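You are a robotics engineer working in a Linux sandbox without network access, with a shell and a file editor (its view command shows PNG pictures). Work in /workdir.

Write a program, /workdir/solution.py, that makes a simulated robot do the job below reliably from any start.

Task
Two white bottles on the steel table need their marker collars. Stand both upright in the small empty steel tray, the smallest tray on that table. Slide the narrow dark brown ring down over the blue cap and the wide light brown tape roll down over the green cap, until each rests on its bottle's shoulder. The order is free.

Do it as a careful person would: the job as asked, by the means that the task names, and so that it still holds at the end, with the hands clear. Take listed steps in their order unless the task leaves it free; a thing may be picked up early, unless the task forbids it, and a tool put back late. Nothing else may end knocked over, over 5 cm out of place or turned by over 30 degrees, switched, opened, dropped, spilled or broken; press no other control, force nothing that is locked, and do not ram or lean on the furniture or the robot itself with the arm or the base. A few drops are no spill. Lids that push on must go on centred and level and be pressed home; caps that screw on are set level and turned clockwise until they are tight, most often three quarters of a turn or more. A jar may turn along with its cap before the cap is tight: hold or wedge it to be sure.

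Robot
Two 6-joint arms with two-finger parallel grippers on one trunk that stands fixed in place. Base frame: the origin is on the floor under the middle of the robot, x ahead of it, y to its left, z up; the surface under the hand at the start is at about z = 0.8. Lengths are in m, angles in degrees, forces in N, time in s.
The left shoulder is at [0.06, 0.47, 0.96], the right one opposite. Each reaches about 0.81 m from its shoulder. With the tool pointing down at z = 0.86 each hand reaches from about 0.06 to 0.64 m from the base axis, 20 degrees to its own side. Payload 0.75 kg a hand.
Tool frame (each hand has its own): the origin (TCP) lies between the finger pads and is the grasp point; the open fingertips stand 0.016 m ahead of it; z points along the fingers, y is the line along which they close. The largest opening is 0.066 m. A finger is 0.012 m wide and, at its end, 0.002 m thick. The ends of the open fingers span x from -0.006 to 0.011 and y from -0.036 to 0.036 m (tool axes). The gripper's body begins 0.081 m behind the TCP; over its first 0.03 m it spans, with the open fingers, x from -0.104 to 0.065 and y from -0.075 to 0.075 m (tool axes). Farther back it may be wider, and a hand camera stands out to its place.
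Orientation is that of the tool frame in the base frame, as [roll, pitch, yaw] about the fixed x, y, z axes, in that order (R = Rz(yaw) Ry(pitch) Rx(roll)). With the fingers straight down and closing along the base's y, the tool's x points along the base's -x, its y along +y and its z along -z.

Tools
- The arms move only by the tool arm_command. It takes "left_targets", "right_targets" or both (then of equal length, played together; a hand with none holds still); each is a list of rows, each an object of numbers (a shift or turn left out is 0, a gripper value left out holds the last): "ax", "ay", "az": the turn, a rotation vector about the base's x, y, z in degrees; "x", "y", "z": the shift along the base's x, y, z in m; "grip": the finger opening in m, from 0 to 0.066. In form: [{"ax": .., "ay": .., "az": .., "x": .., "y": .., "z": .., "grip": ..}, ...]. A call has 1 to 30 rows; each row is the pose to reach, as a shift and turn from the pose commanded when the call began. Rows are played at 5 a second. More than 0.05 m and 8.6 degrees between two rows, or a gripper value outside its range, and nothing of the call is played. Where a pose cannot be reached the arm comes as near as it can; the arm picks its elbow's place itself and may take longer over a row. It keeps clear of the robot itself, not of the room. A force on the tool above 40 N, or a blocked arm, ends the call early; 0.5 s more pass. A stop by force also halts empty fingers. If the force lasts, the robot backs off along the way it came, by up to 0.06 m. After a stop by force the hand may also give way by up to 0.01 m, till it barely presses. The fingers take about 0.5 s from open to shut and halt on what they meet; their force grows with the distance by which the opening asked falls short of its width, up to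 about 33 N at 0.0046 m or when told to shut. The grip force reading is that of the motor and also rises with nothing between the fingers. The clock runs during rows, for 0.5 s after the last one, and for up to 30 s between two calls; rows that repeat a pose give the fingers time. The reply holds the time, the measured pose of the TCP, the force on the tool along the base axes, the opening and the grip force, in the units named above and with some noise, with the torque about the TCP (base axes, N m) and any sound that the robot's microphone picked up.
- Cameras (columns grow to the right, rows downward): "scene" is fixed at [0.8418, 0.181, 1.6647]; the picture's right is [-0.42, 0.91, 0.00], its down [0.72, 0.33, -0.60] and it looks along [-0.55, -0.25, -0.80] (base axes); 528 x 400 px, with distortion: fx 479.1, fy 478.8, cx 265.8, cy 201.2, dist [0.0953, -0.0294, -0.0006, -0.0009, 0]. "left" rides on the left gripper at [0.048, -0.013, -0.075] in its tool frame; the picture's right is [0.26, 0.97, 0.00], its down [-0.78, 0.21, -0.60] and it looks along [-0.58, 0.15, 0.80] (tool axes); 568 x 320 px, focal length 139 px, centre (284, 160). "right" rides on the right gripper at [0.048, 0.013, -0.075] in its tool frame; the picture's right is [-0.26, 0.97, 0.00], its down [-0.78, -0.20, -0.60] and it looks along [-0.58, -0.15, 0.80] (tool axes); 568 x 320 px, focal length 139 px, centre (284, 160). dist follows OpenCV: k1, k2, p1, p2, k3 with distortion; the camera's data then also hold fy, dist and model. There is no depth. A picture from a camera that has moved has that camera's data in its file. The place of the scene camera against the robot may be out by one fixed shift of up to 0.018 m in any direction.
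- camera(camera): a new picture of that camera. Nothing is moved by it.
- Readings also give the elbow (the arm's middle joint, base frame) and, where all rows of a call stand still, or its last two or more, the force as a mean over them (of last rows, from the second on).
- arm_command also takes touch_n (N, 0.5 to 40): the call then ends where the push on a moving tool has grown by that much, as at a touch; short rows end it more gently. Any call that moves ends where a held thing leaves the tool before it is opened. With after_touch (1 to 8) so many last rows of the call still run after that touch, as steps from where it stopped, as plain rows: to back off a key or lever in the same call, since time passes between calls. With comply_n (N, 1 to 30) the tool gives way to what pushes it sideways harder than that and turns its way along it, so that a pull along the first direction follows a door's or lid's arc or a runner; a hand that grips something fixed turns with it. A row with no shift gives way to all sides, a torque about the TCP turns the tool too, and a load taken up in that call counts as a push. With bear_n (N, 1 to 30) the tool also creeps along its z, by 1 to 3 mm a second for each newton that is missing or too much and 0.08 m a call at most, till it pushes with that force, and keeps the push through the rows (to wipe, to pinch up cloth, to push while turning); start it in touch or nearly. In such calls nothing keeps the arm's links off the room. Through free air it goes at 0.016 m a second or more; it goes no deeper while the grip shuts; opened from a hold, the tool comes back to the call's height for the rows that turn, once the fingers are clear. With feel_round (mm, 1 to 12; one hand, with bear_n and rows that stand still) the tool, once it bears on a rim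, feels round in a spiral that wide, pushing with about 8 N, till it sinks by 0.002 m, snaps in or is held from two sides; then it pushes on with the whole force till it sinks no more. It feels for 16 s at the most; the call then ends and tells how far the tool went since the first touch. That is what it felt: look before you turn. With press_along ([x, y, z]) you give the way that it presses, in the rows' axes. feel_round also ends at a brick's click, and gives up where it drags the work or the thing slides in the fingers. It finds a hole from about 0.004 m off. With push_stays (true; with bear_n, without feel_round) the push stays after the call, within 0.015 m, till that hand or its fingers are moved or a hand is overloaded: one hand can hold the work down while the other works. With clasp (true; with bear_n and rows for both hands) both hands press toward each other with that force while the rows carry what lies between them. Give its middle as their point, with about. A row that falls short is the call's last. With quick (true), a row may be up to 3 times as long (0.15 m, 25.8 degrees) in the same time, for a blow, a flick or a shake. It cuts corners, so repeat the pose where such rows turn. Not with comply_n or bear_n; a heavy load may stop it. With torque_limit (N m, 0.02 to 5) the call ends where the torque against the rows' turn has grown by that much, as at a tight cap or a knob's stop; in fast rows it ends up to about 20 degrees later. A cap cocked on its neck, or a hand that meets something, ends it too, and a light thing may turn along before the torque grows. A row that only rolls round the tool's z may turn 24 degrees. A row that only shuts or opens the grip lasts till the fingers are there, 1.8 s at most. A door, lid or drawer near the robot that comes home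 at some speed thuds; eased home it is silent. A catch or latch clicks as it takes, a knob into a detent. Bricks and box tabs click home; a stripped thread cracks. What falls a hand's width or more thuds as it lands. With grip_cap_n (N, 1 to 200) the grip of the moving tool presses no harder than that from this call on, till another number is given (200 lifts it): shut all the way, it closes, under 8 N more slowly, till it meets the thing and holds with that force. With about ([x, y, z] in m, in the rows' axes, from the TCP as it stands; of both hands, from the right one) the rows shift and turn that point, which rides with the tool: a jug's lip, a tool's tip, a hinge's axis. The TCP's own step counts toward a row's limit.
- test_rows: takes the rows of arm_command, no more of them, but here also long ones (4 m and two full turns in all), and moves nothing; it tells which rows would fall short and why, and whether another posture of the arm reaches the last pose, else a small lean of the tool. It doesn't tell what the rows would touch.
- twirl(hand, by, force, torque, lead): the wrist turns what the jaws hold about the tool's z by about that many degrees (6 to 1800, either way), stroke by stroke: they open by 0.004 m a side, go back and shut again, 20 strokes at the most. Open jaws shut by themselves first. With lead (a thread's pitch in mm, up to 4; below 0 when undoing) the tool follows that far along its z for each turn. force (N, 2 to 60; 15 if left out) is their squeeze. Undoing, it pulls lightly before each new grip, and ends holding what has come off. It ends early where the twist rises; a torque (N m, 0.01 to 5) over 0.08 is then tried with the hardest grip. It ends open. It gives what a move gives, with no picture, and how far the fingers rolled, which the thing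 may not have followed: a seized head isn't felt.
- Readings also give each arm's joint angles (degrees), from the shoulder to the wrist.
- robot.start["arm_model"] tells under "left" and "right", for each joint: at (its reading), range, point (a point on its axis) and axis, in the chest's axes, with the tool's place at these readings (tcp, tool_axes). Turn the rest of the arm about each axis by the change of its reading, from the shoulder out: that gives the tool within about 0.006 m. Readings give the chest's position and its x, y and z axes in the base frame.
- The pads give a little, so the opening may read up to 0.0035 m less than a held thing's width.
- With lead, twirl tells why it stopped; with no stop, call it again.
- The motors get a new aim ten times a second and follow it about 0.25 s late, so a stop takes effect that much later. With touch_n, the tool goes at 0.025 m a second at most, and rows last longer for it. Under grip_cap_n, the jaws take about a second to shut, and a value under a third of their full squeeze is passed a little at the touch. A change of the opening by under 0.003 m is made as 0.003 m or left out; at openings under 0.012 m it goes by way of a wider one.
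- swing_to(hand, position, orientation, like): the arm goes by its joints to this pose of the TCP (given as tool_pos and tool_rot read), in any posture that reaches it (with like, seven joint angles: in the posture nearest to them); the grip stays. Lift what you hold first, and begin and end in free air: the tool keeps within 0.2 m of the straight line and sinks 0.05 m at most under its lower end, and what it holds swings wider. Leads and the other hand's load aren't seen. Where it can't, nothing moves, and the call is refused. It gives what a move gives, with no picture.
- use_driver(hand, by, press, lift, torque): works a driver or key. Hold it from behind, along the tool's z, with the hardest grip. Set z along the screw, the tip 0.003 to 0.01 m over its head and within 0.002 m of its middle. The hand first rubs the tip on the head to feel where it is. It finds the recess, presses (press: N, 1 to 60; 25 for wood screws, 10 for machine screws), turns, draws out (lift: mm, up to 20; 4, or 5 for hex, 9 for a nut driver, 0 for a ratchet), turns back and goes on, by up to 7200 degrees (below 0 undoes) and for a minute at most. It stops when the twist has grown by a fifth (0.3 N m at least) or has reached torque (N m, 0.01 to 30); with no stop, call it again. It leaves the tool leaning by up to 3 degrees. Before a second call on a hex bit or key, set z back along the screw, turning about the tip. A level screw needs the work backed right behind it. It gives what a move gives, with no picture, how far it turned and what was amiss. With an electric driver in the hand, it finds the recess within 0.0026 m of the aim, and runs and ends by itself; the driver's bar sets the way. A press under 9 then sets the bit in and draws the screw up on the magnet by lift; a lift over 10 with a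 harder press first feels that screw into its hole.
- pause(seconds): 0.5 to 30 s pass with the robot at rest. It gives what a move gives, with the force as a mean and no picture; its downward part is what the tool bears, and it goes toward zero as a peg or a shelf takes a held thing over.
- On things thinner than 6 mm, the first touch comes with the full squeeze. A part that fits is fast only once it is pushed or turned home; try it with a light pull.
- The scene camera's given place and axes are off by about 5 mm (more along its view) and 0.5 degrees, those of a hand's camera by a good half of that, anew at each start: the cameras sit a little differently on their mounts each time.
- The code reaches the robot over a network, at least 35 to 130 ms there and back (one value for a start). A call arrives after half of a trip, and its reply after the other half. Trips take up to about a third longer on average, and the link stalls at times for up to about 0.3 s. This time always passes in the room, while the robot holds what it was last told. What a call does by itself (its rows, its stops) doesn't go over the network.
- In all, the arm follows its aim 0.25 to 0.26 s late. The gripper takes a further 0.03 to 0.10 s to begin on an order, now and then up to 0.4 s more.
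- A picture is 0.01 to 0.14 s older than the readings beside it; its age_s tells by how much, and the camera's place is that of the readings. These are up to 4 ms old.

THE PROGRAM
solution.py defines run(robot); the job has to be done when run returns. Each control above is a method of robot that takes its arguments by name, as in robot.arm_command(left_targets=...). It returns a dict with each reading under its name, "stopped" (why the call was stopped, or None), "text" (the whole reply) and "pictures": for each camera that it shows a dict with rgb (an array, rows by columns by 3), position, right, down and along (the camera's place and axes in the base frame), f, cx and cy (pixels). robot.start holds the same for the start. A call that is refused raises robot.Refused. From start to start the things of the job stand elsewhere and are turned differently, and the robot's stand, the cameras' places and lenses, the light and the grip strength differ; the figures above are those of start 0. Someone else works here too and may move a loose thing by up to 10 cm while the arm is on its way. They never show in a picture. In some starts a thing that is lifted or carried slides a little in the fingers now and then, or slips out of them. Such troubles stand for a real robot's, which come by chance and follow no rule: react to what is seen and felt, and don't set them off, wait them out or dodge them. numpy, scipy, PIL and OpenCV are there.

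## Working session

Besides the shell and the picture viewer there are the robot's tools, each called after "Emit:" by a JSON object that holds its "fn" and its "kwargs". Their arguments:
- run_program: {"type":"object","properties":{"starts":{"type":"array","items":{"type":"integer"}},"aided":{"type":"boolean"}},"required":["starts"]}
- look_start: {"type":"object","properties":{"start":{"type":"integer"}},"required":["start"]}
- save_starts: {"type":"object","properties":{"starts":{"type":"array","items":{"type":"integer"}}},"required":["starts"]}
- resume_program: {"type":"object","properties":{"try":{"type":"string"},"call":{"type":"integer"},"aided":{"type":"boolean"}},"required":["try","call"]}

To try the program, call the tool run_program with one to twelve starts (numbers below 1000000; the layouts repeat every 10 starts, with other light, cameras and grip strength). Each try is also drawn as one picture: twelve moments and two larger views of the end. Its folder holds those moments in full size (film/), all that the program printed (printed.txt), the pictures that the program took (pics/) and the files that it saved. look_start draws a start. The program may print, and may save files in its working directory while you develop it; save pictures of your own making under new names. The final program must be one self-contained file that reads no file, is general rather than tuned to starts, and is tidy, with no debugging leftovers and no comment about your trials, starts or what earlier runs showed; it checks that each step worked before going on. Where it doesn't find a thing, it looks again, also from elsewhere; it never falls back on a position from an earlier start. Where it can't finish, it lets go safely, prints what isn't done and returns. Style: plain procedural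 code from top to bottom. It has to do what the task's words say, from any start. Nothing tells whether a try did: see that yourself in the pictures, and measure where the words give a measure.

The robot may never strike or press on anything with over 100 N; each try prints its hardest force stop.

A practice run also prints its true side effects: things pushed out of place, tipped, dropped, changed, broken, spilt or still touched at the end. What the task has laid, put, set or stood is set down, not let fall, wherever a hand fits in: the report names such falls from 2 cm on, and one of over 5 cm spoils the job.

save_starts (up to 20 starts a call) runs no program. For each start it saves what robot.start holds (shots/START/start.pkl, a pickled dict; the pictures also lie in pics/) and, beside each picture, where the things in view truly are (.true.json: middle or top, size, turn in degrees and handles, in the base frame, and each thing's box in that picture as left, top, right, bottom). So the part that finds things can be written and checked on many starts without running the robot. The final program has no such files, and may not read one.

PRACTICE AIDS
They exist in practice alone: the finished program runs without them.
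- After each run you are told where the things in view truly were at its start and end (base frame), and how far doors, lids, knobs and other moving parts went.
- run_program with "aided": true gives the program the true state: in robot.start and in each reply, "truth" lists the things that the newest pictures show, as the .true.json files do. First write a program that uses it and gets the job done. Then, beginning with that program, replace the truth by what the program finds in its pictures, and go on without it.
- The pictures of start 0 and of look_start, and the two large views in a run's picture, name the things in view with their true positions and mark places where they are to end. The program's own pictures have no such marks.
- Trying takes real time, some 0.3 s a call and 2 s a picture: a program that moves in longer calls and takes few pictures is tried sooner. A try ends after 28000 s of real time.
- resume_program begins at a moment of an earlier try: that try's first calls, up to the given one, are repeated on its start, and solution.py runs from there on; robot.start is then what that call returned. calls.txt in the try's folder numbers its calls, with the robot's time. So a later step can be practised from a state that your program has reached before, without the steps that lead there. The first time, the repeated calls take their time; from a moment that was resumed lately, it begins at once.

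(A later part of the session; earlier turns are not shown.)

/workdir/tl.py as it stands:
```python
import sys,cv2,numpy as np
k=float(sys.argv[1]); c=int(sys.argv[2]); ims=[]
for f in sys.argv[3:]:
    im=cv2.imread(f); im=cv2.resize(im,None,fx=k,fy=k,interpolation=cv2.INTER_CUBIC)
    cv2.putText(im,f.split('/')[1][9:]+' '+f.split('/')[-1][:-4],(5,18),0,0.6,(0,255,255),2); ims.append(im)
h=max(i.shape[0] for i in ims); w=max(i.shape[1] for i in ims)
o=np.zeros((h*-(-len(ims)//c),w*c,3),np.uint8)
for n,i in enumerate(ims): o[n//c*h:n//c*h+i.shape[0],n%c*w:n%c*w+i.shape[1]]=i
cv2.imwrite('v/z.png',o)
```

Emit:
{"fn": "run_program", "kwargs": {"starts": [730150,741261,752372,763483,774594,785605,796716,807827,818938,829049,830155,841268]}}

```text
start 730150: the program ran to its end; ended at 112 s after 98 calls; force stops 0; side effects: none; picture: runs/053_start730150/film.png
truly, at the start (base frame, m): saline bottle middle [0.438, 0.214, 0.895], turned -86.0 degrees; steel tray top [0.5, -0.003, 0.804], turned -90.0 degrees; nearly spent tape roll middle [0.312, 0.203, 0.824], turned -70.0 degrees; peptone bottle middle [0.565, -0.229, 0.885], turned -85.0 degrees; spare tape roll middle [0.281, -0.219, 0.824], turned 37.0 degrees; steel freezing tray middle [0.5, -0.003, 0.821], turned -90.0 degrees
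truly, at the end (base frame, m): saline bottle middle [0.469, 0.07, 0.899], turned -95.0 degrees; nearly spent tape roll middle [0.469, 0.072, 0.967], turned -33.0 degrees; peptone bottle middle [0.466, -0.081, 0.889], turned -69.0 degrees; spare tape roll middle [0.466, -0.08, 0.954], turned -1.0 degrees
truly, parts that move: third carton left flap turns from 90 (shut) to 0 (open) degrees: -0 at the start, -0 to -0 on the way, -0 at the end
Both bottles stand in the tray with their collars on.

start 741261: the program ran to its end; ended at 145 s after 120 calls; force stops 0; side effects: none; picture: runs/053_start741261/film.png
truly, at the start (base frame, m): saline bottle middle [0.414, 0.379, 0.895], turned -87.0 degrees; steel tray top [0.536, 0.136, 0.804], turned 100.0 degrees; nearly spent tape roll middle [0.253, 0.389, 0.824], turned 84.0 degrees; peptone bottle middle [0.39, -0.173, 0.885], turned -79.0 degrees; spare tape roll middle [0.269, 0.083, 0.824], turned 100.0 degrees; steel cup middle [0.607, 0.484, 0.851], turned 5.0 degrees; steel freezing tray middle [0.536, 0.136, 0.821], turned 100.0 degrees
truly, at the end (base frame, m): saline bottle middle [0.491, 0.194, 0.899], turned -106.0 degrees; nearly spent tape roll middle [0.491, 0.196, 0.967], turned 121.0 degrees; peptone bottle middle [0.52, 0.059, 0.889], turned -32.0 degrees; spare tape roll middle [0.52, 0.059, 0.954], turned -169.0 degrees
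truly, parts that move: third carton left flap turns from 90 (shut) to 0 (open) degrees: -0 at the start, -0 to -0 on the way, -0 at the end
Both bottles stand in the tray with their collars on.

start 752372: the program ran to its end; ended at 144 s after 119 calls; force stops 0; side effects: none; picture: runs/053_start752372/film.png
truly, at the start (base frame, m): saline bottle middle [0.526, 0.084, 0.895], turned -88.0 degrees; steel tray top [0.611, -0.17, 0.804], turned -91.0 degrees; nearly spent tape roll middle [0.302, -0.12, 0.824], turned -158.0 degrees; peptone bottle middle [0.492, -0.535, 0.885], turned 68.0 degrees; spare tape roll middle [0.317, -0.446, 0.824], turned -74.0 degrees
truly, at the end (base frame, m): saline bottle middle [0.582, -0.099, 0.899], turned -133.0 degrees; steel tray top [0.611, -0.17, 0.804], turned -91.0 degrees; nearly spent tape roll middle [0.582, -0.1, 0.967], turned 136.0 degrees; peptone bottle middle [0.578, -0.233, 0.889], turned 102.0 degrees; spare tape roll middle [0.578, -0.232, 0.954], turned -83.0 degrees
truly, parts that move: third carton front flap turns from 90 (shut) to 0 (open) degrees: 0 at the start, 0 to 0 on the way, 0 at the end; third carton lid turns from 90 (shut) to 0 (open) degrees: -0 at the start, -0 to -0 on the way, -0 at the end; third carton left flap turns from 90 (shut) to 0 (open) degrees: -0 at the start, -0 to -0 on the way, -0 at the end
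Both bottles stand in the tray with their collars on.

start 763483: the program ran to its end; ended at 190 s after 153 calls; force stops 0; side effects: none; picture: runs/053_start763483/film.png
truly, at the start (base frame, m): saline bottle middle [0.314, 0.367, 0.895], turned 6.0 degrees; steel tray top [0.528, 0.05, 0.804], turned 79.0 degrees; nearly spent tape roll middle [0.275, 0.165, 0.824], turned -49.0 degrees; peptone bottle middle [0.465, -0.266, 0.885], turned -12.0 degrees; spare tape roll middle [0.262, -0.059, 0.824], turned 9.0 degrees; steel freezing tray middle [0.528, 0.05, 0.821], turned 79.0 degrees
truly, at the end (base frame, m): saline bottle middle [0.508, 0.133, 0.899], turned 43.0 degrees; steel tray top [0.528, 0.05, 0.804], turned 79.0 degrees; nearly spent tape roll middle [0.508, 0.135, 0.967], turned 7.0 degrees; peptone bottle middle [0.473, 0.001, 0.889], turned 22.0 degrees; spare tape roll middle [0.474, 0.0, 0.954], turned -47.0 degrees; steel cup middle [0.607, 0.462, 0.851], turned 5.0 degrees
truly, parts that move: third carton left flap turns from 90 (shut) to 0 (open) degrees: -0 at the start, -0 to -0 on the way, -0 at the end; third carton front flap turns from 90 (shut) to 0 (open) degrees: 0 at the start, 0 to 0 on the way, 0 at the end
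The bottle with the green cap: it slipped out of the fingers.
The wide tape roll: it could not be lined up with the cap.
Both bottles stand in the tray with their collars on.

start 774594: the program ran to its end; ended at 119 s after 98 calls; force stops 0; side effects: none; picture: runs/053_start774594/film.png
truly, at the start (base frame, m): saline bottle middle [0.371, 0.382, 0.895], turned -111.0 degrees; steel tray top [0.527, 0.072, 0.804], turned 98.0 degrees; nearly spent tape roll middle [0.255, 0.164, 0.824], turned -10.0 degrees; peptone bottle middle [0.476, -0.256, 0.885], turned -148.0 degrees; spare tape roll middle [0.271, -0.064, 0.824], turned -80.0 degrees; steel freezing tray middle [0.527, 0.072, 0.821], turned 98.0 degrees
truly, at the end (base frame, m): saline bottle middle [0.48, 0.137, 0.899], turned -133.0 degrees; steel tray top [0.527, 0.072, 0.804], turned 98.0 degrees; nearly spent tape roll middle [0.48, 0.138, 0.967], turned 42.0 degrees; peptone bottle middle [0.501, 0.011, 0.889], turned -95.0 degrees; spare tape roll middle [0.5, 0.009, 0.954], turned -127.0 degrees
truly, parts that move: third carton left flap turns from 90 (shut) to 0 (open) degrees: -0 at the start, -0 to -0 on the way, -0 at the end
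Both bottles stand in the tray with their collars on.

start 785605: the program ran to its end; ended at 181 s after 146 calls; force stops 0; side effects: none; picture: runs/053_start785605/film.png
truly, at the start (base frame, m): saline bottle middle [0.294, 0.22, 0.895], turned 80.0 degrees; steel tray top [0.5, -0.071, 0.804], turned -90.0 degrees; nearly spent tape roll middle [0.284, 0.043, 0.824], turned 105.0 degrees; peptone bottle middle [0.416, -0.315, 0.885], turned 111.0 degrees; spare tape roll middle [0.269, -0.213, 0.824], turned 102.0 degrees; steel freezing tray middle [0.5, -0.071, 0.821], turned -90.0 degrees
truly, at the end (base frame, m): saline bottle middle [0.474, 0.002, 0.899], turned 110.0 degrees; steel tray top [0.5, -0.071, 0.804], turned -90.0 degrees; nearly spent tape roll middle [0.474, 0.005, 0.967], turned 161.0 degrees; peptone bottle middle [0.462, -0.14, 0.889], turned 125.0 degrees; spare tape roll middle [0.462, -0.14, 0.954], turned 70.0 degrees
truly, parts that move: third carton left flap turns from 90 (shut) to 0 (open) degrees: -0 at the start, -0 to -0 on the way, -0 at the end; third carton front flap turns from 90 (shut) to 0 (open) degrees: 0 at the start, 0 to 0 on the way, 0 at the end
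The narrow ring: it could not be lined up with the cap.
Both bottles stand in the tray with their collars on.

start 796716: the program ran to its end; ended at 156 s after 112 calls; force stops 0; side effects: none; picture: runs/053_start796716/film.png
truly, at the start (base frame, m): saline bottle middle [0.307, 0.205, 0.895], turned 38.0 degrees; steel tray top [0.532, -0.065, 0.804], turned 80.0 degrees; nearly spent tape roll middle [0.262, 0.041, 0.824], turned 47.0 degrees; peptone bottle middle [0.474, -0.326, 0.885], turned 166.0 degrees; spare tape roll middle [0.275, -0.29, 0.824], turned 142.0 degrees; steel freezing tray middle [0.532, -0.065, 0.821], turned 80.0 degrees
truly, at the end (base frame, m): saline bottle middle [0.508, 0.002, 0.899], turned 84.0 degrees; steel tray top [0.532, -0.065, 0.804], turned 80.0 degrees; nearly spent tape roll middle [0.509, 0.001, 0.967], turned 19.0 degrees; peptone bottle middle [0.489, -0.122, 0.889], turned -175.0 degrees; spare tape roll middle [0.49, -0.122, 0.954], turned 110.0 degrees; third carton front flap middle [0.521, -0.59, 0.802], turned to 0.0 degrees (shut 90.0, open 0.0)
truly, parts that move: third carton front flap turns from 90 (shut) to 0 (open) degrees: 0 at the start, 0 to 0 on the way, 0 at the end; third carton left flap turns from 90 (shut) to 0 (open) degrees: -0 at the start, -0 to -0 on the way, -0 at the end; third carton lid turns from 90 (shut) to 0 (open) degrees: -0 at the start, -0 to -0 on the way, -0 at the end
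The narrow ring: it is no longer where it was.
Both bottles stand in the tray with their collars on.

start 807827: the program ran to its end; ended at 114 s after 100 calls; force stops 0; side effects: none; picture: runs/053_start807827/film.png
truly, at the start (base frame, m): saline bottle middle [0.457, 0.167, 0.895], turned 147.0 degrees; steel tray top [0.5, -0.126, 0.804], turned -90.0 degrees; nearly spent tape roll middle [0.271, -0.058, 0.824], turned 62.0 degrees; peptone bottle middle [0.458, -0.486, 0.885], turned -10.0 degrees; spare tape roll middle [0.268, -0.225, 0.824], turned 113.0 degrees; steel freezing tray middle [0.5, -0.126, 0.821], turned -90.0 degrees
truly, at the end (base frame, m): saline bottle middle [0.46, -0.046, 0.899], turned 175.0 degrees; steel tray top [0.5, -0.126, 0.804], turned -90.0 degrees; nearly spent tape roll middle [0.459, -0.047, 0.967], turned 89.0 degrees; peptone bottle middle [0.467, -0.201, 0.889], turned 26.0 degrees; spare tape roll middle [0.467, -0.203, 0.954], turned 97.0 degrees
truly, parts that move: third carton front flap turns from 90 (shut) to 0 (open) degrees: 0 at the start, 0 to 0 on the way, 0 at the end; third carton left flap turns from 90 (shut) to 0 (open) degrees: -0 at the start, -0 to -0 on the way, -0 at the end; third carton lid turns from 90 (shut) to 0 (open) degrees: -0 at the start, -0 to -0 on the way, -0 at the end
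Both bottles stand in the tray with their collars on.

start 818938: the program ran to its end; ended at 107 s after 98 calls; force stops 0; side effects: none; picture: runs/053_start818938/film.png
truly, at the start (base frame, m): saline bottle middle [0.381, 0.052, 0.895], turned 102.0 degrees; steel tray top [0.506, -0.175, 0.804], turned -93.0 degrees; nearly spent tape roll middle [0.263, -0.079, 0.824], turned 102.0 degrees; peptone bottle middle [0.373, -0.474, 0.885], turned 147.0 degrees; spare tape roll middle [0.3, -0.27, 0.824], turned -90.0 degrees; steel freezing tray middle [0.506, -0.175, 0.821], turned -93.0 degrees; steel cup middle [0.607, 0.212, 0.851], turned 5.0 degrees
truly, at the end (base frame, m): saline bottle middle [0.478, -0.101, 0.899], turned 84.0 degrees; steel tray top [0.506, -0.175, 0.804], turned -93.0 degrees; nearly spent tape roll middle [0.478, -0.103, 0.967], turned 119.0 degrees; peptone bottle middle [0.467, -0.241, 0.889], turned 177.0 degrees; spare tape roll middle [0.468, -0.241, 0.954], turned -87.0 degrees
truly, parts that move: third carton front flap turns from 90 (shut) to 0 (open) degrees: 0 at the start, 0 to 0 on the way, 0 at the end; third carton left flap turns from 90 (shut) to 0 (open) degrees: -0 at the start, -0 to -0 on the way, -0 at the end
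Both bottles stand in the tray with their collars on.

start 829049: the program ran to its end; ended at 115 s after 98 calls; force stops 0; side effects: none; picture: runs/053_start829049/film.png
truly, at the start (base frame, m): saline bottle middle [0.358, 0.407, 0.895], turned 65.0 degrees; steel tray top [0.506, 0.059, 0.804], turned 87.0 degrees; nearly spent tape roll middle [0.251, 0.236, 0.824], turned 22.0 degrees; peptone bottle middle [0.535, -0.238, 0.885], turned -64.0 degrees; spare tape roll middle [0.278, -0.027, 0.824], turned 58.0 degrees; steel freezing tray middle [0.506, 0.059, 0.821], turned 87.0 degrees
truly, at the end (base frame, m): saline bottle middle [0.474, 0.121, 0.899], turned 43.0 degrees; steel tray top [0.506, 0.059, 0.804], turned 87.0 degrees; nearly spent tape roll middle [0.474, 0.123, 0.967], turned 63.0 degrees; peptone bottle middle [0.465, -0.008, 0.889], turned -41.0 degrees; spare tape roll middle [0.466, -0.009, 0.954], turned 7.0 degrees
truly, parts that move: third carton left flap turns from 90 (shut) to 0 (open) degrees: -0 at the start, -0 to -0 on the way, -0 at the end
Both bottles stand in the tray with their collars on.

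start 830155: the program ran to its end; ended at 113 s after 98 calls; force stops 0; side effects: none; picture: runs/053_start830155/film.png
truly, at the start (base frame, m): saline bottle middle [0.294, 0.22, 0.895], turned 80.0 degrees; steel tray top [0.5, -0.071, 0.804], turned -90.0 degrees; nearly spent tape roll middle [0.284, 0.043, 0.824], turned 105.0 degrees; peptone bottle middle [0.416, -0.315, 0.885], turned 111.0 degrees; spare tape roll middle [0.269, -0.213, 0.824], turned 102.0 degrees; steel freezing tray middle [0.5, -0.071, 0.821], turned -90.0 degrees
truly, at the end (base frame, m): saline bottle middle [0.458, -0.003, 0.899], turned 47.0 degrees; steel tray top [0.5, -0.071, 0.804], turned -90.0 degrees; nearly spent tape roll middle [0.456, -0.002, 0.967], turned 155.0 degrees; peptone bottle middle [0.463, -0.137, 0.889], turned 125.0 degrees; spare tape roll middle [0.463, -0.138, 0.954], turned 60.0 degrees
truly, parts that move: third carton left flap turns from 90 (shut) to 0 (open) degrees: -0 at the start, -0 to -0 on the way, -0 at the end; third carton front flap turns from 90 (shut) to 0 (open) degrees: 0 at the start, 0 to 0 on the way, 0 at the end
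Both bottles stand in the tray with their collars on.

start 841268: the program ran to its end; ended at 106 s after 98 calls; force stops 0; side effects: none; picture: runs/053_start841268/film.png
truly, at the start (base frame, m): saline bottle middle [0.381, 0.052, 0.895], turned 102.0 degrees; steel tray top [0.506, -0.175, 0.804], turned -93.0 degrees; nearly spent tape roll middle [0.263, -0.079, 0.824], turned 102.0 degrees; peptone bottle middle [0.373, -0.474, 0.885], turned 147.0 degrees; spare tape roll middle [0.3, -0.27, 0.824], turned -90.0 degrees; steel freezing tray middle [0.506, -0.175, 0.821], turned -93.0 degrees; steel cup middle [0.607, 0.211, 0.851], turned 5.0 degrees
truly, at the end (base frame, m): saline bottle middle [0.478, -0.105, 0.899], turned 70.0 degrees; steel tray top [0.506, -0.175, 0.804], turned -93.0 degrees; nearly spent tape roll middle [0.48, -0.105, 0.967], turned 119.0 degrees; peptone bottle middle [0.47, -0.243, 0.889], turned 175.0 degrees; spare tape roll middle [0.471, -0.243, 0.954], turned -85.0 degrees
truly, parts that move: third carton front flap turns from 90 (shut) to 0 (open) degrees: 0 at the start, 0 to 0 on the way, 0 at the end; third carton left flap turns from 90 (shut) to 0 (open) degrees: -0 at the start, -0 to -0 on the way, -0 at the end
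Both bottles stand in the tray with their collars on.
```

View /workdir/runs/052_start614714/film.png

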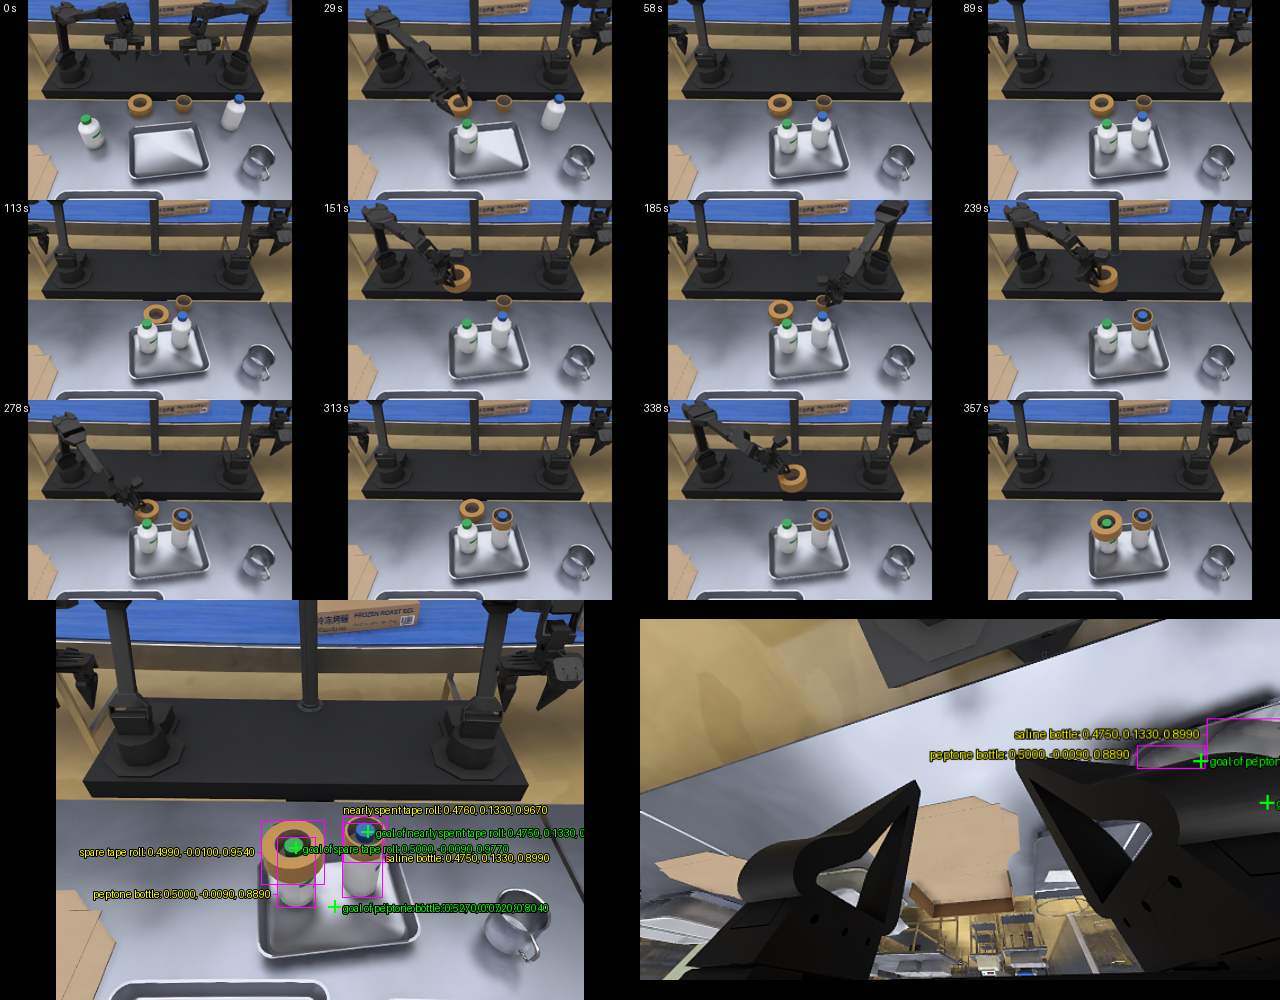

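```bash
cd /workdir && ls runs/052_start614714/pics | grep png | sed 's/.png//' | tr '\n' ' '; echo; cat wrap.py; cat sh.sh; grep -n "# DEV" src/*.py
```

```text
000_left 000_right 000_scene 002_left 004_right 006_scene 009_right 012_right 014_right 017_right 020_right 021_scene 024_right 028_right 031_scene 033_left 035_left 038_left 041_left 044_left 045_scene 048_left 052_left 055_scene 059_right 061_right 063_right 073_scene 074_scene 076_right 079_scene 083_right 085_right 088_right 097_scene 098_scene 100_left 103_scene 107_right 109_right 111_right 115_right 117_right 120_right 124_right 126_right 128_right 132_right 133_scene 136_right 140_right 144_scene 145_scene 147_right 149_scene 152_left 155_left 157_left 160_left 162_left 166_left 168_left 170_left 173_left 177_scene 180_right 182_right 184_right 188_right 190_right 193_right 197_right 199_right 201_right 204_right 205_scene 208_right 211_right 216_scene 217_scene 219_right 221_scene 224_right 226_right 228_right 232_right 234_right 236_right 238_right 240_right 244_right 245_scene 248_right 251_right 256_scene 257_scene 259_left 261_scene 264_right 266_right 268_right 272_right 274_right 277_right 279_right 281_right 284_right 288_scene 


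import pickle as _pk, sys as _sys, traceback as _tb
_NAMES={'saline bottle':'blue','peptone bottle':'green','nearly spent tape roll':'narrow','spare tape roll':'wide','steel freezing tray':'tray'}
np.set_printoptions(precision=3, suppress=True, linewidth=200)
_run=run
class _Proxy:
    def __init__(s,r): s.r=r; s.log=[('start',{},r.start)]; s.start=r.start; s.Refused=r.Refused; s.last={}; s.tr(r.start)
    def tr(s,r):
        for t in r.get('truth') or []:
            n=_NAMES.get(t['name'])
            if n:
                v=np.r_[t['centre'],t.get('tilt',0)/1000]
                if n not in s.last or np.abs(v-s.last[n]).max()>0.0015: print('      TRUE',n,t['centre'],'tilt',t.get('tilt'),'yaw',t['yaw']); s.last[n]=v
    def sab(s,k,kw):
        if not _SAB or k!='arm_command' or s.start['time']>1: return
        if 'plan' not in s.__dict__:
            g=np.random.default_rng(int(s.start['pictures']['scene']['rgb'].sum())+_SEED); s.plan={str(g.choice(c)):g.uniform(lo,hi) for c,lo,hi in _SAB}
        h='left' if 'left_targets' in kw else 'right'; n=_ST[0][h]['holds'] if _ST else None; rows=kw[h+'_targets']
        if n in s.plan and np.hypot(rows[-1].get('x',0),rows[-1].get('y',0))>0.06:
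            if s.plan[n]>1: s.plan[n]-=1; return
            i=int(s.plan.pop(n)*len(rows)); rows=[dict(x) for x in (rows+[rows[-1]]*3)[:i+3]]; rows[i]['grip']=min(wall(n)+.02,.066)
            s.r.arm_command(**{h+'_targets':rows}); print('SABOTAGE',n)
            return dict(s.r.arm_command(**{h+'_targets':[{'grip':0.0}]}),stopped='dropped')
    def __getattr__(s,k):
        def f(**kw):
            r=s.sab(k,kw) or getattr(s.r,k)(**kw); s.log.append((k,kw,r))
            if k=='arm_command':
                h='left' if 'left_targets' in kw else 'right'
                print('#%d %s t=%.0f n=%d'%(len(s.log)-1,h[0],r['time'],len(kw[h+'_targets'])),r[h+'_tool_pos'],'F%.0f'%np.linalg.norm(r[h+'_wrist_force']),'w',r[h+'_grip_width'],(r['stopped'] or '')[:150],*[l for l in r['text'].split('\n') if 'sound' in l or 'heard' in l])
            elif k=='camera': print('#%d cam %s'%(len(s.log)-1,kw['camera']))
            else: print('#%d %s'%(len(s.log)-1,k))
            s.tr(r); return r
        return f
def run(robot):
    o=_sys.stdout; _sys.stdout=open('out.txt','w'); p=_Proxy(robot)
    try: _run(p)
    except Exception: print('CRASH',_tb.format_exc())
    finally:
        _sys.stdout.close(); _sys.stdout=o; _pk.dump(p.log,open('log.pkl','wb')); _pk.dump(_POSES,open('poses.pkl','wb')); _pk.dump(_STATES,open('states.pkl','wb'))
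    print(''.join(l[:110].rstrip()+'\n' for l in open('out.txt') if 'TROUBLE' in l or 'CRASH' in l or 'stopped' in l or 'Not done' in l)[:600])
_survey=survey
def survey(state):
    if state['robot'].start['time']>1 and not state['axes']:
        state['doubted']|=set(_DOUBT); look(state,'scene')
        for n in ('blue','green'):
            c=state['robot'].last[n]
            if abs(c[2]-.804-THINGS[n]['height']/2)<.002: set_place(state,n,c[:3]+[0,0,THINGS[n]['height']/2],.003); state['done'].add(n)
    _ST[:]=[state]; f=_survey(state); _STATES.append((len(state['robot'].log),_cp.deepcopy({k:v for k,v in state.items() if k not in('robot','reading')}))); return f
_DOUBT=['green','blue','wide','narrow']
import copy as _cp
_ST=[]; _POSES=[]; _STATES=[]; _fp=find_pose
def find_pose(views,name,*a):
    p=_ST[0]['robot']; _POSES.append(dict(name=name,i=len(p.log),true=p.last.get(name),views=[dict(camera=v['camera'],position=v['position'],axes=v['axes'],clear=np.packbits(v['clear']>0),pic=[r['pictures'][v['camera']] for k,kw,r in p.log if kw.get('camera')==v['camera']][-1]) for v in views]))
    return _fp(views,name,*a)
_SEED=0
_SAB=[]
#!/bin/bash
grep -v '^The \|^While' /workdir/runs/$1/out.txt | sed -E 's/stopped in row ([0-9]+) .*force on the tool.*/FSTOP\1/; s/stopped in row ([0-9]+) .*left the tool.*/LEFT\1/; s/ yaw [-0-9.]+//; s/ +/ /g; s/\[ /[/g; s/ \]/]/g; s/,//g; s/([0-9])\.([0-9]{3})[0-9]/\1.\2/g; s/\b0\././g' | awk '/^#[0-9]+ cam/{printf " |%s",$1; next} /^ /{printf "%s", $0; next} {printf "\n%s",$0}'; echo
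src/d_look.py:116:    print("  spot", view["camera"], name, top, "%.2f %.2f %.0f" % (score, share, angle_between(axis, UP)))  # DEV
src/d_look.py:130:    print("  follow", name, top, axis, "%.2f %.2f" % (scores.max(), share))  # DEV
src/d_look.py:146:    print("  tray", view["camera"], middle, yaw, "%.2f" % score)  # DEV
src/d_look.py:214:        print("  POSE", name, top, axis, "%.2f" % score)  # DEV
src/d_look.py:216:        print("  INSPECT", name, top - axis * THINGS[name]["height"] / 2, axis, "%.2f" % share)  # DEV
src/f_job.py:21:    print("  held", arm["holds"], "slid", np.round((offset - arm["offset"]) * 1000), "%.0f" % angle_between(axis, arm["axis"]), tcp + frame @ offset, "tilt %.0f %.2f" % (angle_between(frame @ axis, UP), share))  # DEV
src/f_job.py:70:            look(state, hand)  # DEV
src/f_job.py:187:            print("TROUBLE give way", trouble)  # DEV
src/f_job.py:197:        print("PLAN", name, grasp["hand"], grasp["side"], grasp["lean"], "%.1f" % grasp["cost"], grasp["stopover"])  # DEV
src/f_job.py:206:        print("TROUBLE", name, trouble)  # DEV
src/f_job.py:224:        print("ROUND", sorted(found), ready)  # DEV
```

```bash
cd /workdir && P=runs/052_start614714/pics && python tl.py 0.85 4 $P/111_right.png $P/115_right.png $P/117_right.png $P/128_right.png $P/184_right.png $P/188_right.png $P/190_right.png $P/201_right.png $P/228_right.png $P/232_right.png $P/234_right.png $P/240_right.png $P/268_right.png $P/272_right.png $P/274_right.png $P/279_right.png
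```

```text
(no output)
```

View /workdir/v/z.png

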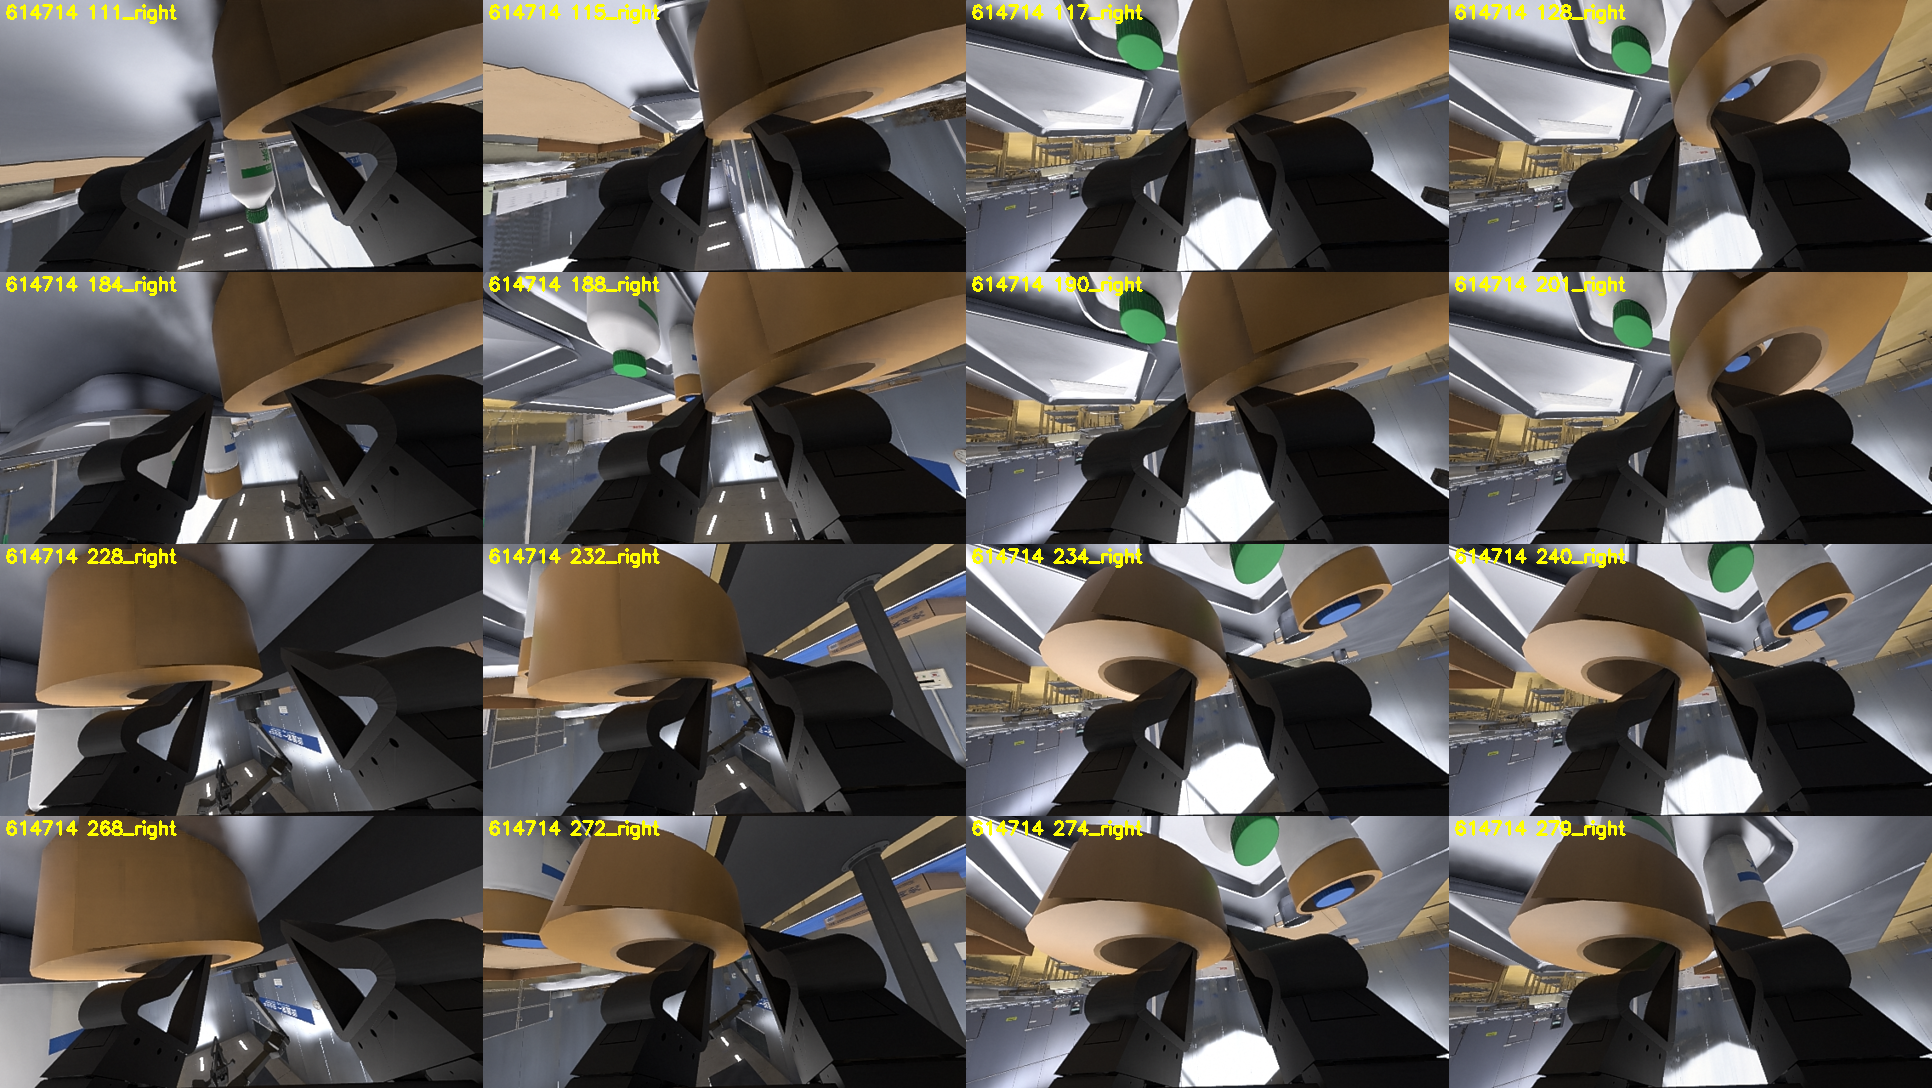

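```bash
cd /workdir && python - <<'E'
import glob,cv2,numpy as np,collections
ds=sorted(glob.glob('runs/052_*')+glob.glob('runs/053_*'))
ims=[]
for d in ds:
    f=sorted(glob.glob(d+'/film/*.png'))[-1]
    im=cv2.imread(f); im=cv2.resize(im,(330,250),interpolation=cv2.INTER_AREA)
    cv2.putText(im,d.split('start')[1],(4,16),0,0.55,(0,255,255),2); ims.append(im)
cv2.imwrite('v/ends_052_053.png',np.vstack([np.hstack(ims[i:i+6]) for i in range(0,24,6)]))
ev=collections.Counter(); tr=collections.Counter()
al=sorted(glob.glob('runs/05[0-3]_*'))
for d in al:
    L=[l.strip().split(': ')[-1] for l in open(d+'/printed.txt') if l.strip()]
    ev.update(L); tr.update(set(L))
print(len(al))
for k in ev: print(ev[k],'events in',tr[k],'tries:',k)
E
md5sum solution.py runs/05[0-3]_*/solution.py | cut -d' ' -f1 | sort | uniq -c
for s in 763483 785605; do ls runs/053_start$s/pics | grep png | sed 's/.png//' | tr '\n' ' '; echo; done
```

```text
48
9 events in 9 tries: it is no longer where it was.
48 events in 48 tries: Both bottles stand in the tray with their collars on.
10 events in 9 tries: it slipped out of the fingers.
6 events in 4 tries: it could not be lined up with the cap.
     49 66c463ce98d552bf997a509826353380
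000_left 000_right 000_scene 002_left 004_right 005_scene 008_right 011_right 013_right 020_scene 021_scene 023_right 025_scene 029_right 031_right 033_right 037_right 040_right 041_scene 044_right 048_right 052_scene 054_left 057_left 059_left 062_left 065_left 066_scene 069_left 073_left 077_scene 081_right 083_right 085_right 089_right 091_right 093_right 095_right 098_right 101_right 102_scene 106_right 109_right 114_scene 115_scene 117_right 119_scene 123_right 125_right 127_right 131_right 133_right 136_right 139_right 141_right 144_right 148_scene 151_left 153_left 156_left 159_left 161_left 165_left 167_left 169_left 172_left 176_scene 
000_left 000_right 000_scene 002_left 005_right 006_scene 009_right 012_right 014_right 017_right 020_right 021_scene 024_right 028_right 031_scene 033_left 036_left 038_left 041_left 044_left 045_scene 048_left 052_left 055_scene 059_right 061_right 063_right 067_right 069_right 073_right 075_right 078_right 081_right 085_scene 089_left 091_left 093_left 097_left 099_left 103_left 106_left 110_left 113_left 115_left 119_left 120_scene 122_left 123_scene 126_left 130_left 135_scene 136_scene 138_left 140_scene 144_left 146_left 148_left 151_left 154_left 157_left 159_left 161_left 165_left 168_scene 
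```

View /workdir/v/ends_052_053.png

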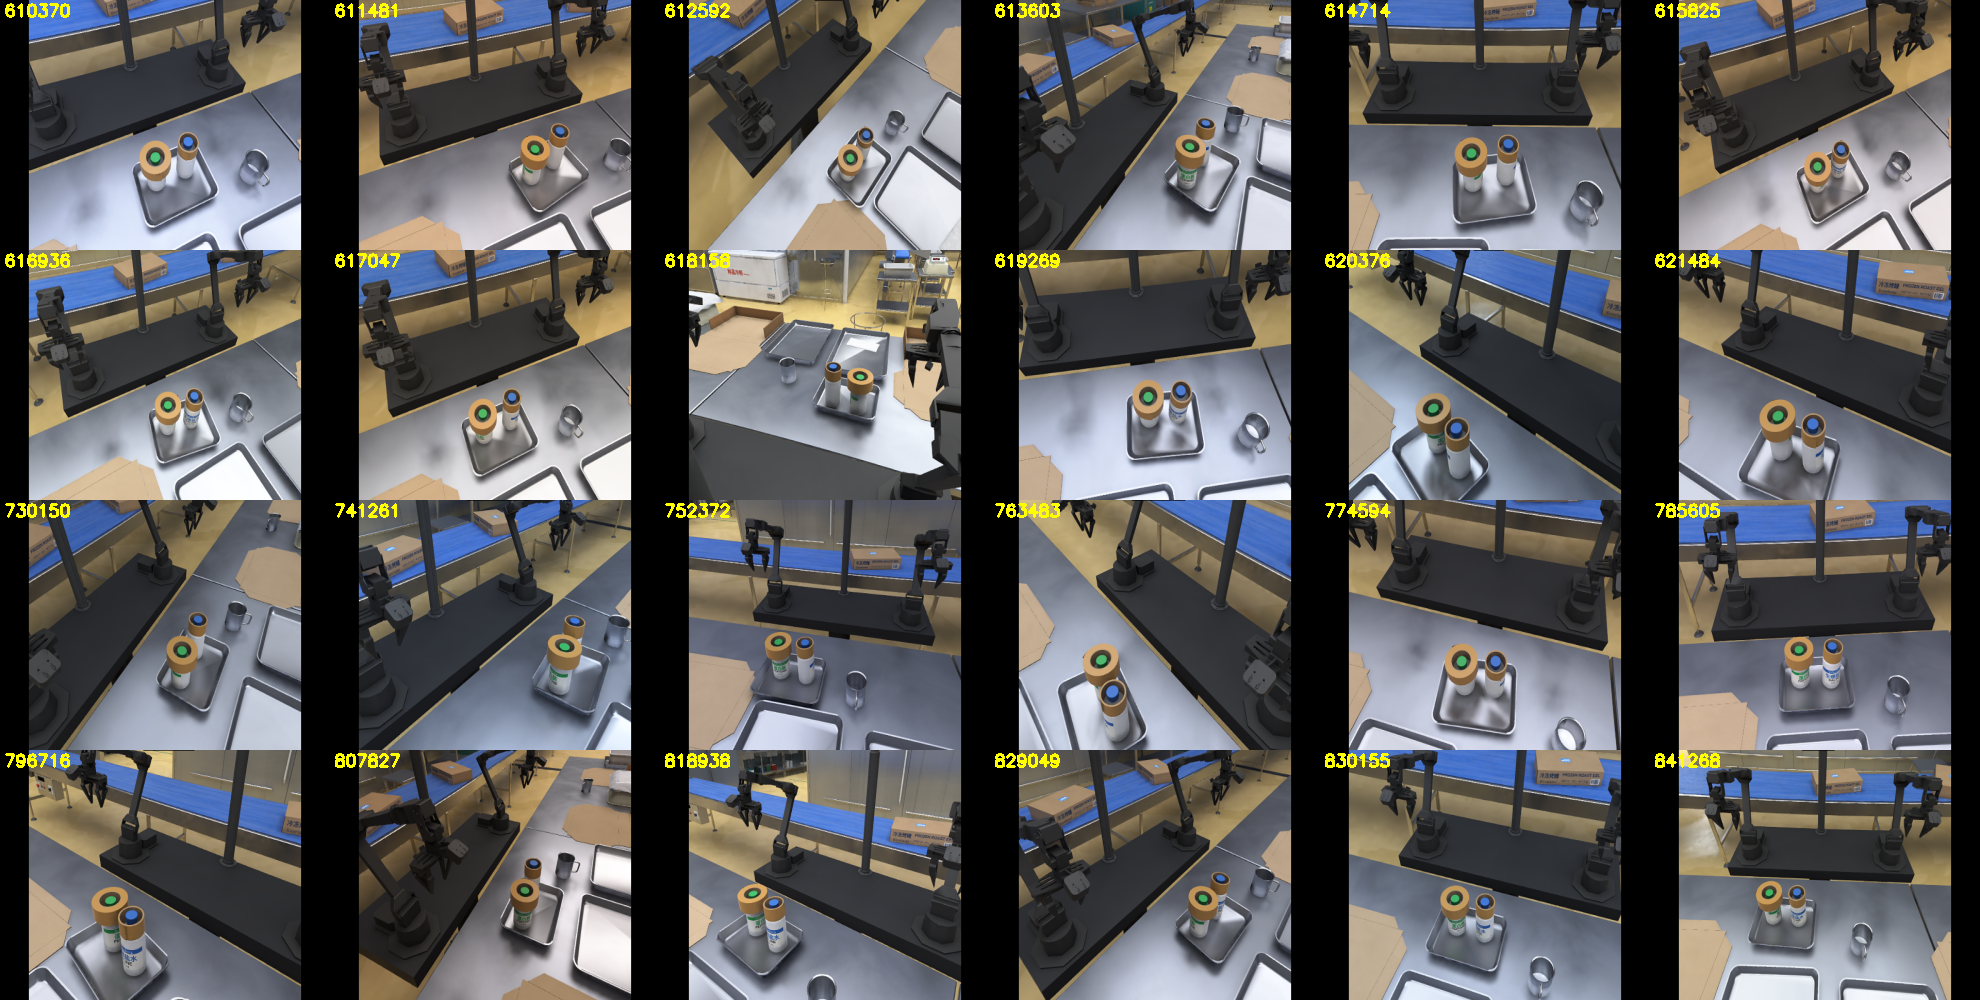

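```bash
cd /workdir && A=runs/053_start763483/pics && B=runs/053_start785605/pics && python tl.py 0.85 4 $A/085_right.png $A/089_right.png $A/091_right.png $A/098_right.png $B/093_left.png $B/097_left.png $B/099_left.png $B/103_left.png $B/106_left.png $B/110_left.png $B/113_left.png $B/115_left.png $B/151_left.png $B/154_left.png $B/157_left.png $B/161_left.png
```

```text
(no output)
```

View /workdir/v/z.png

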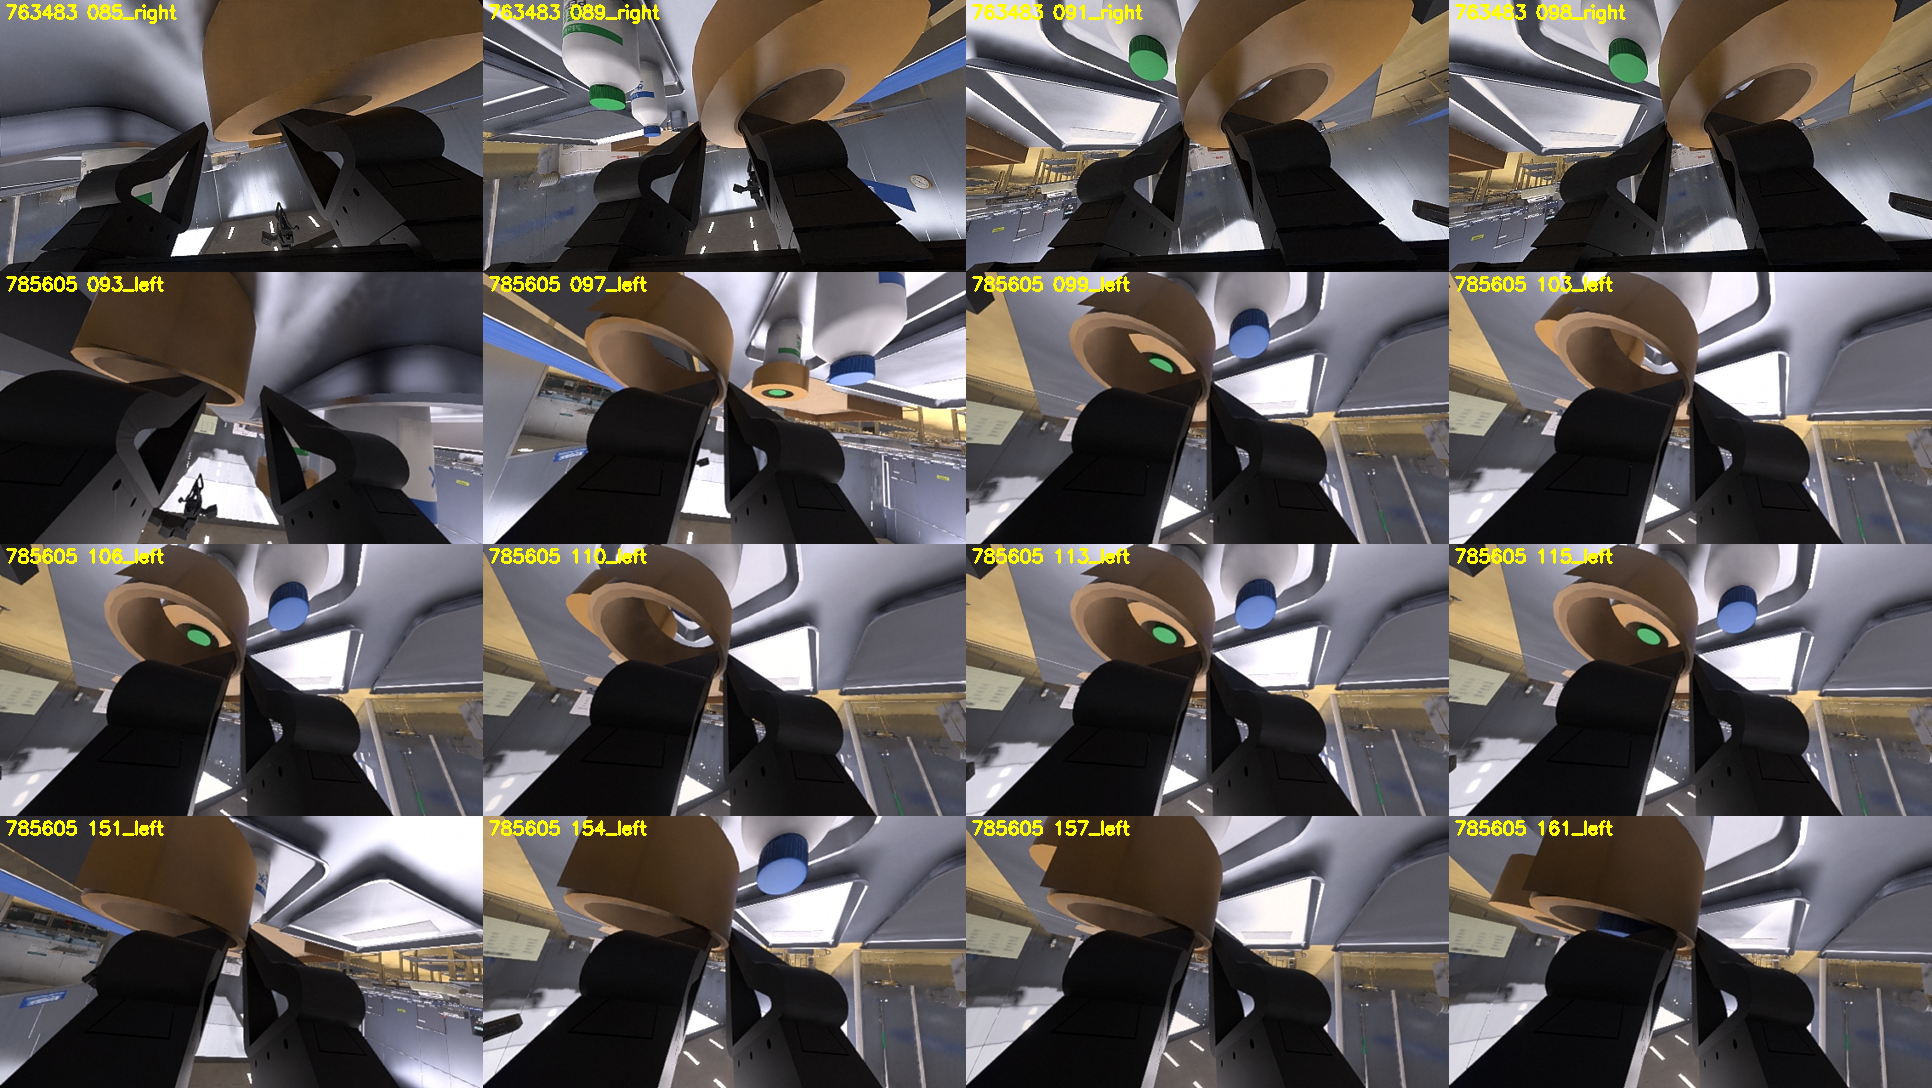

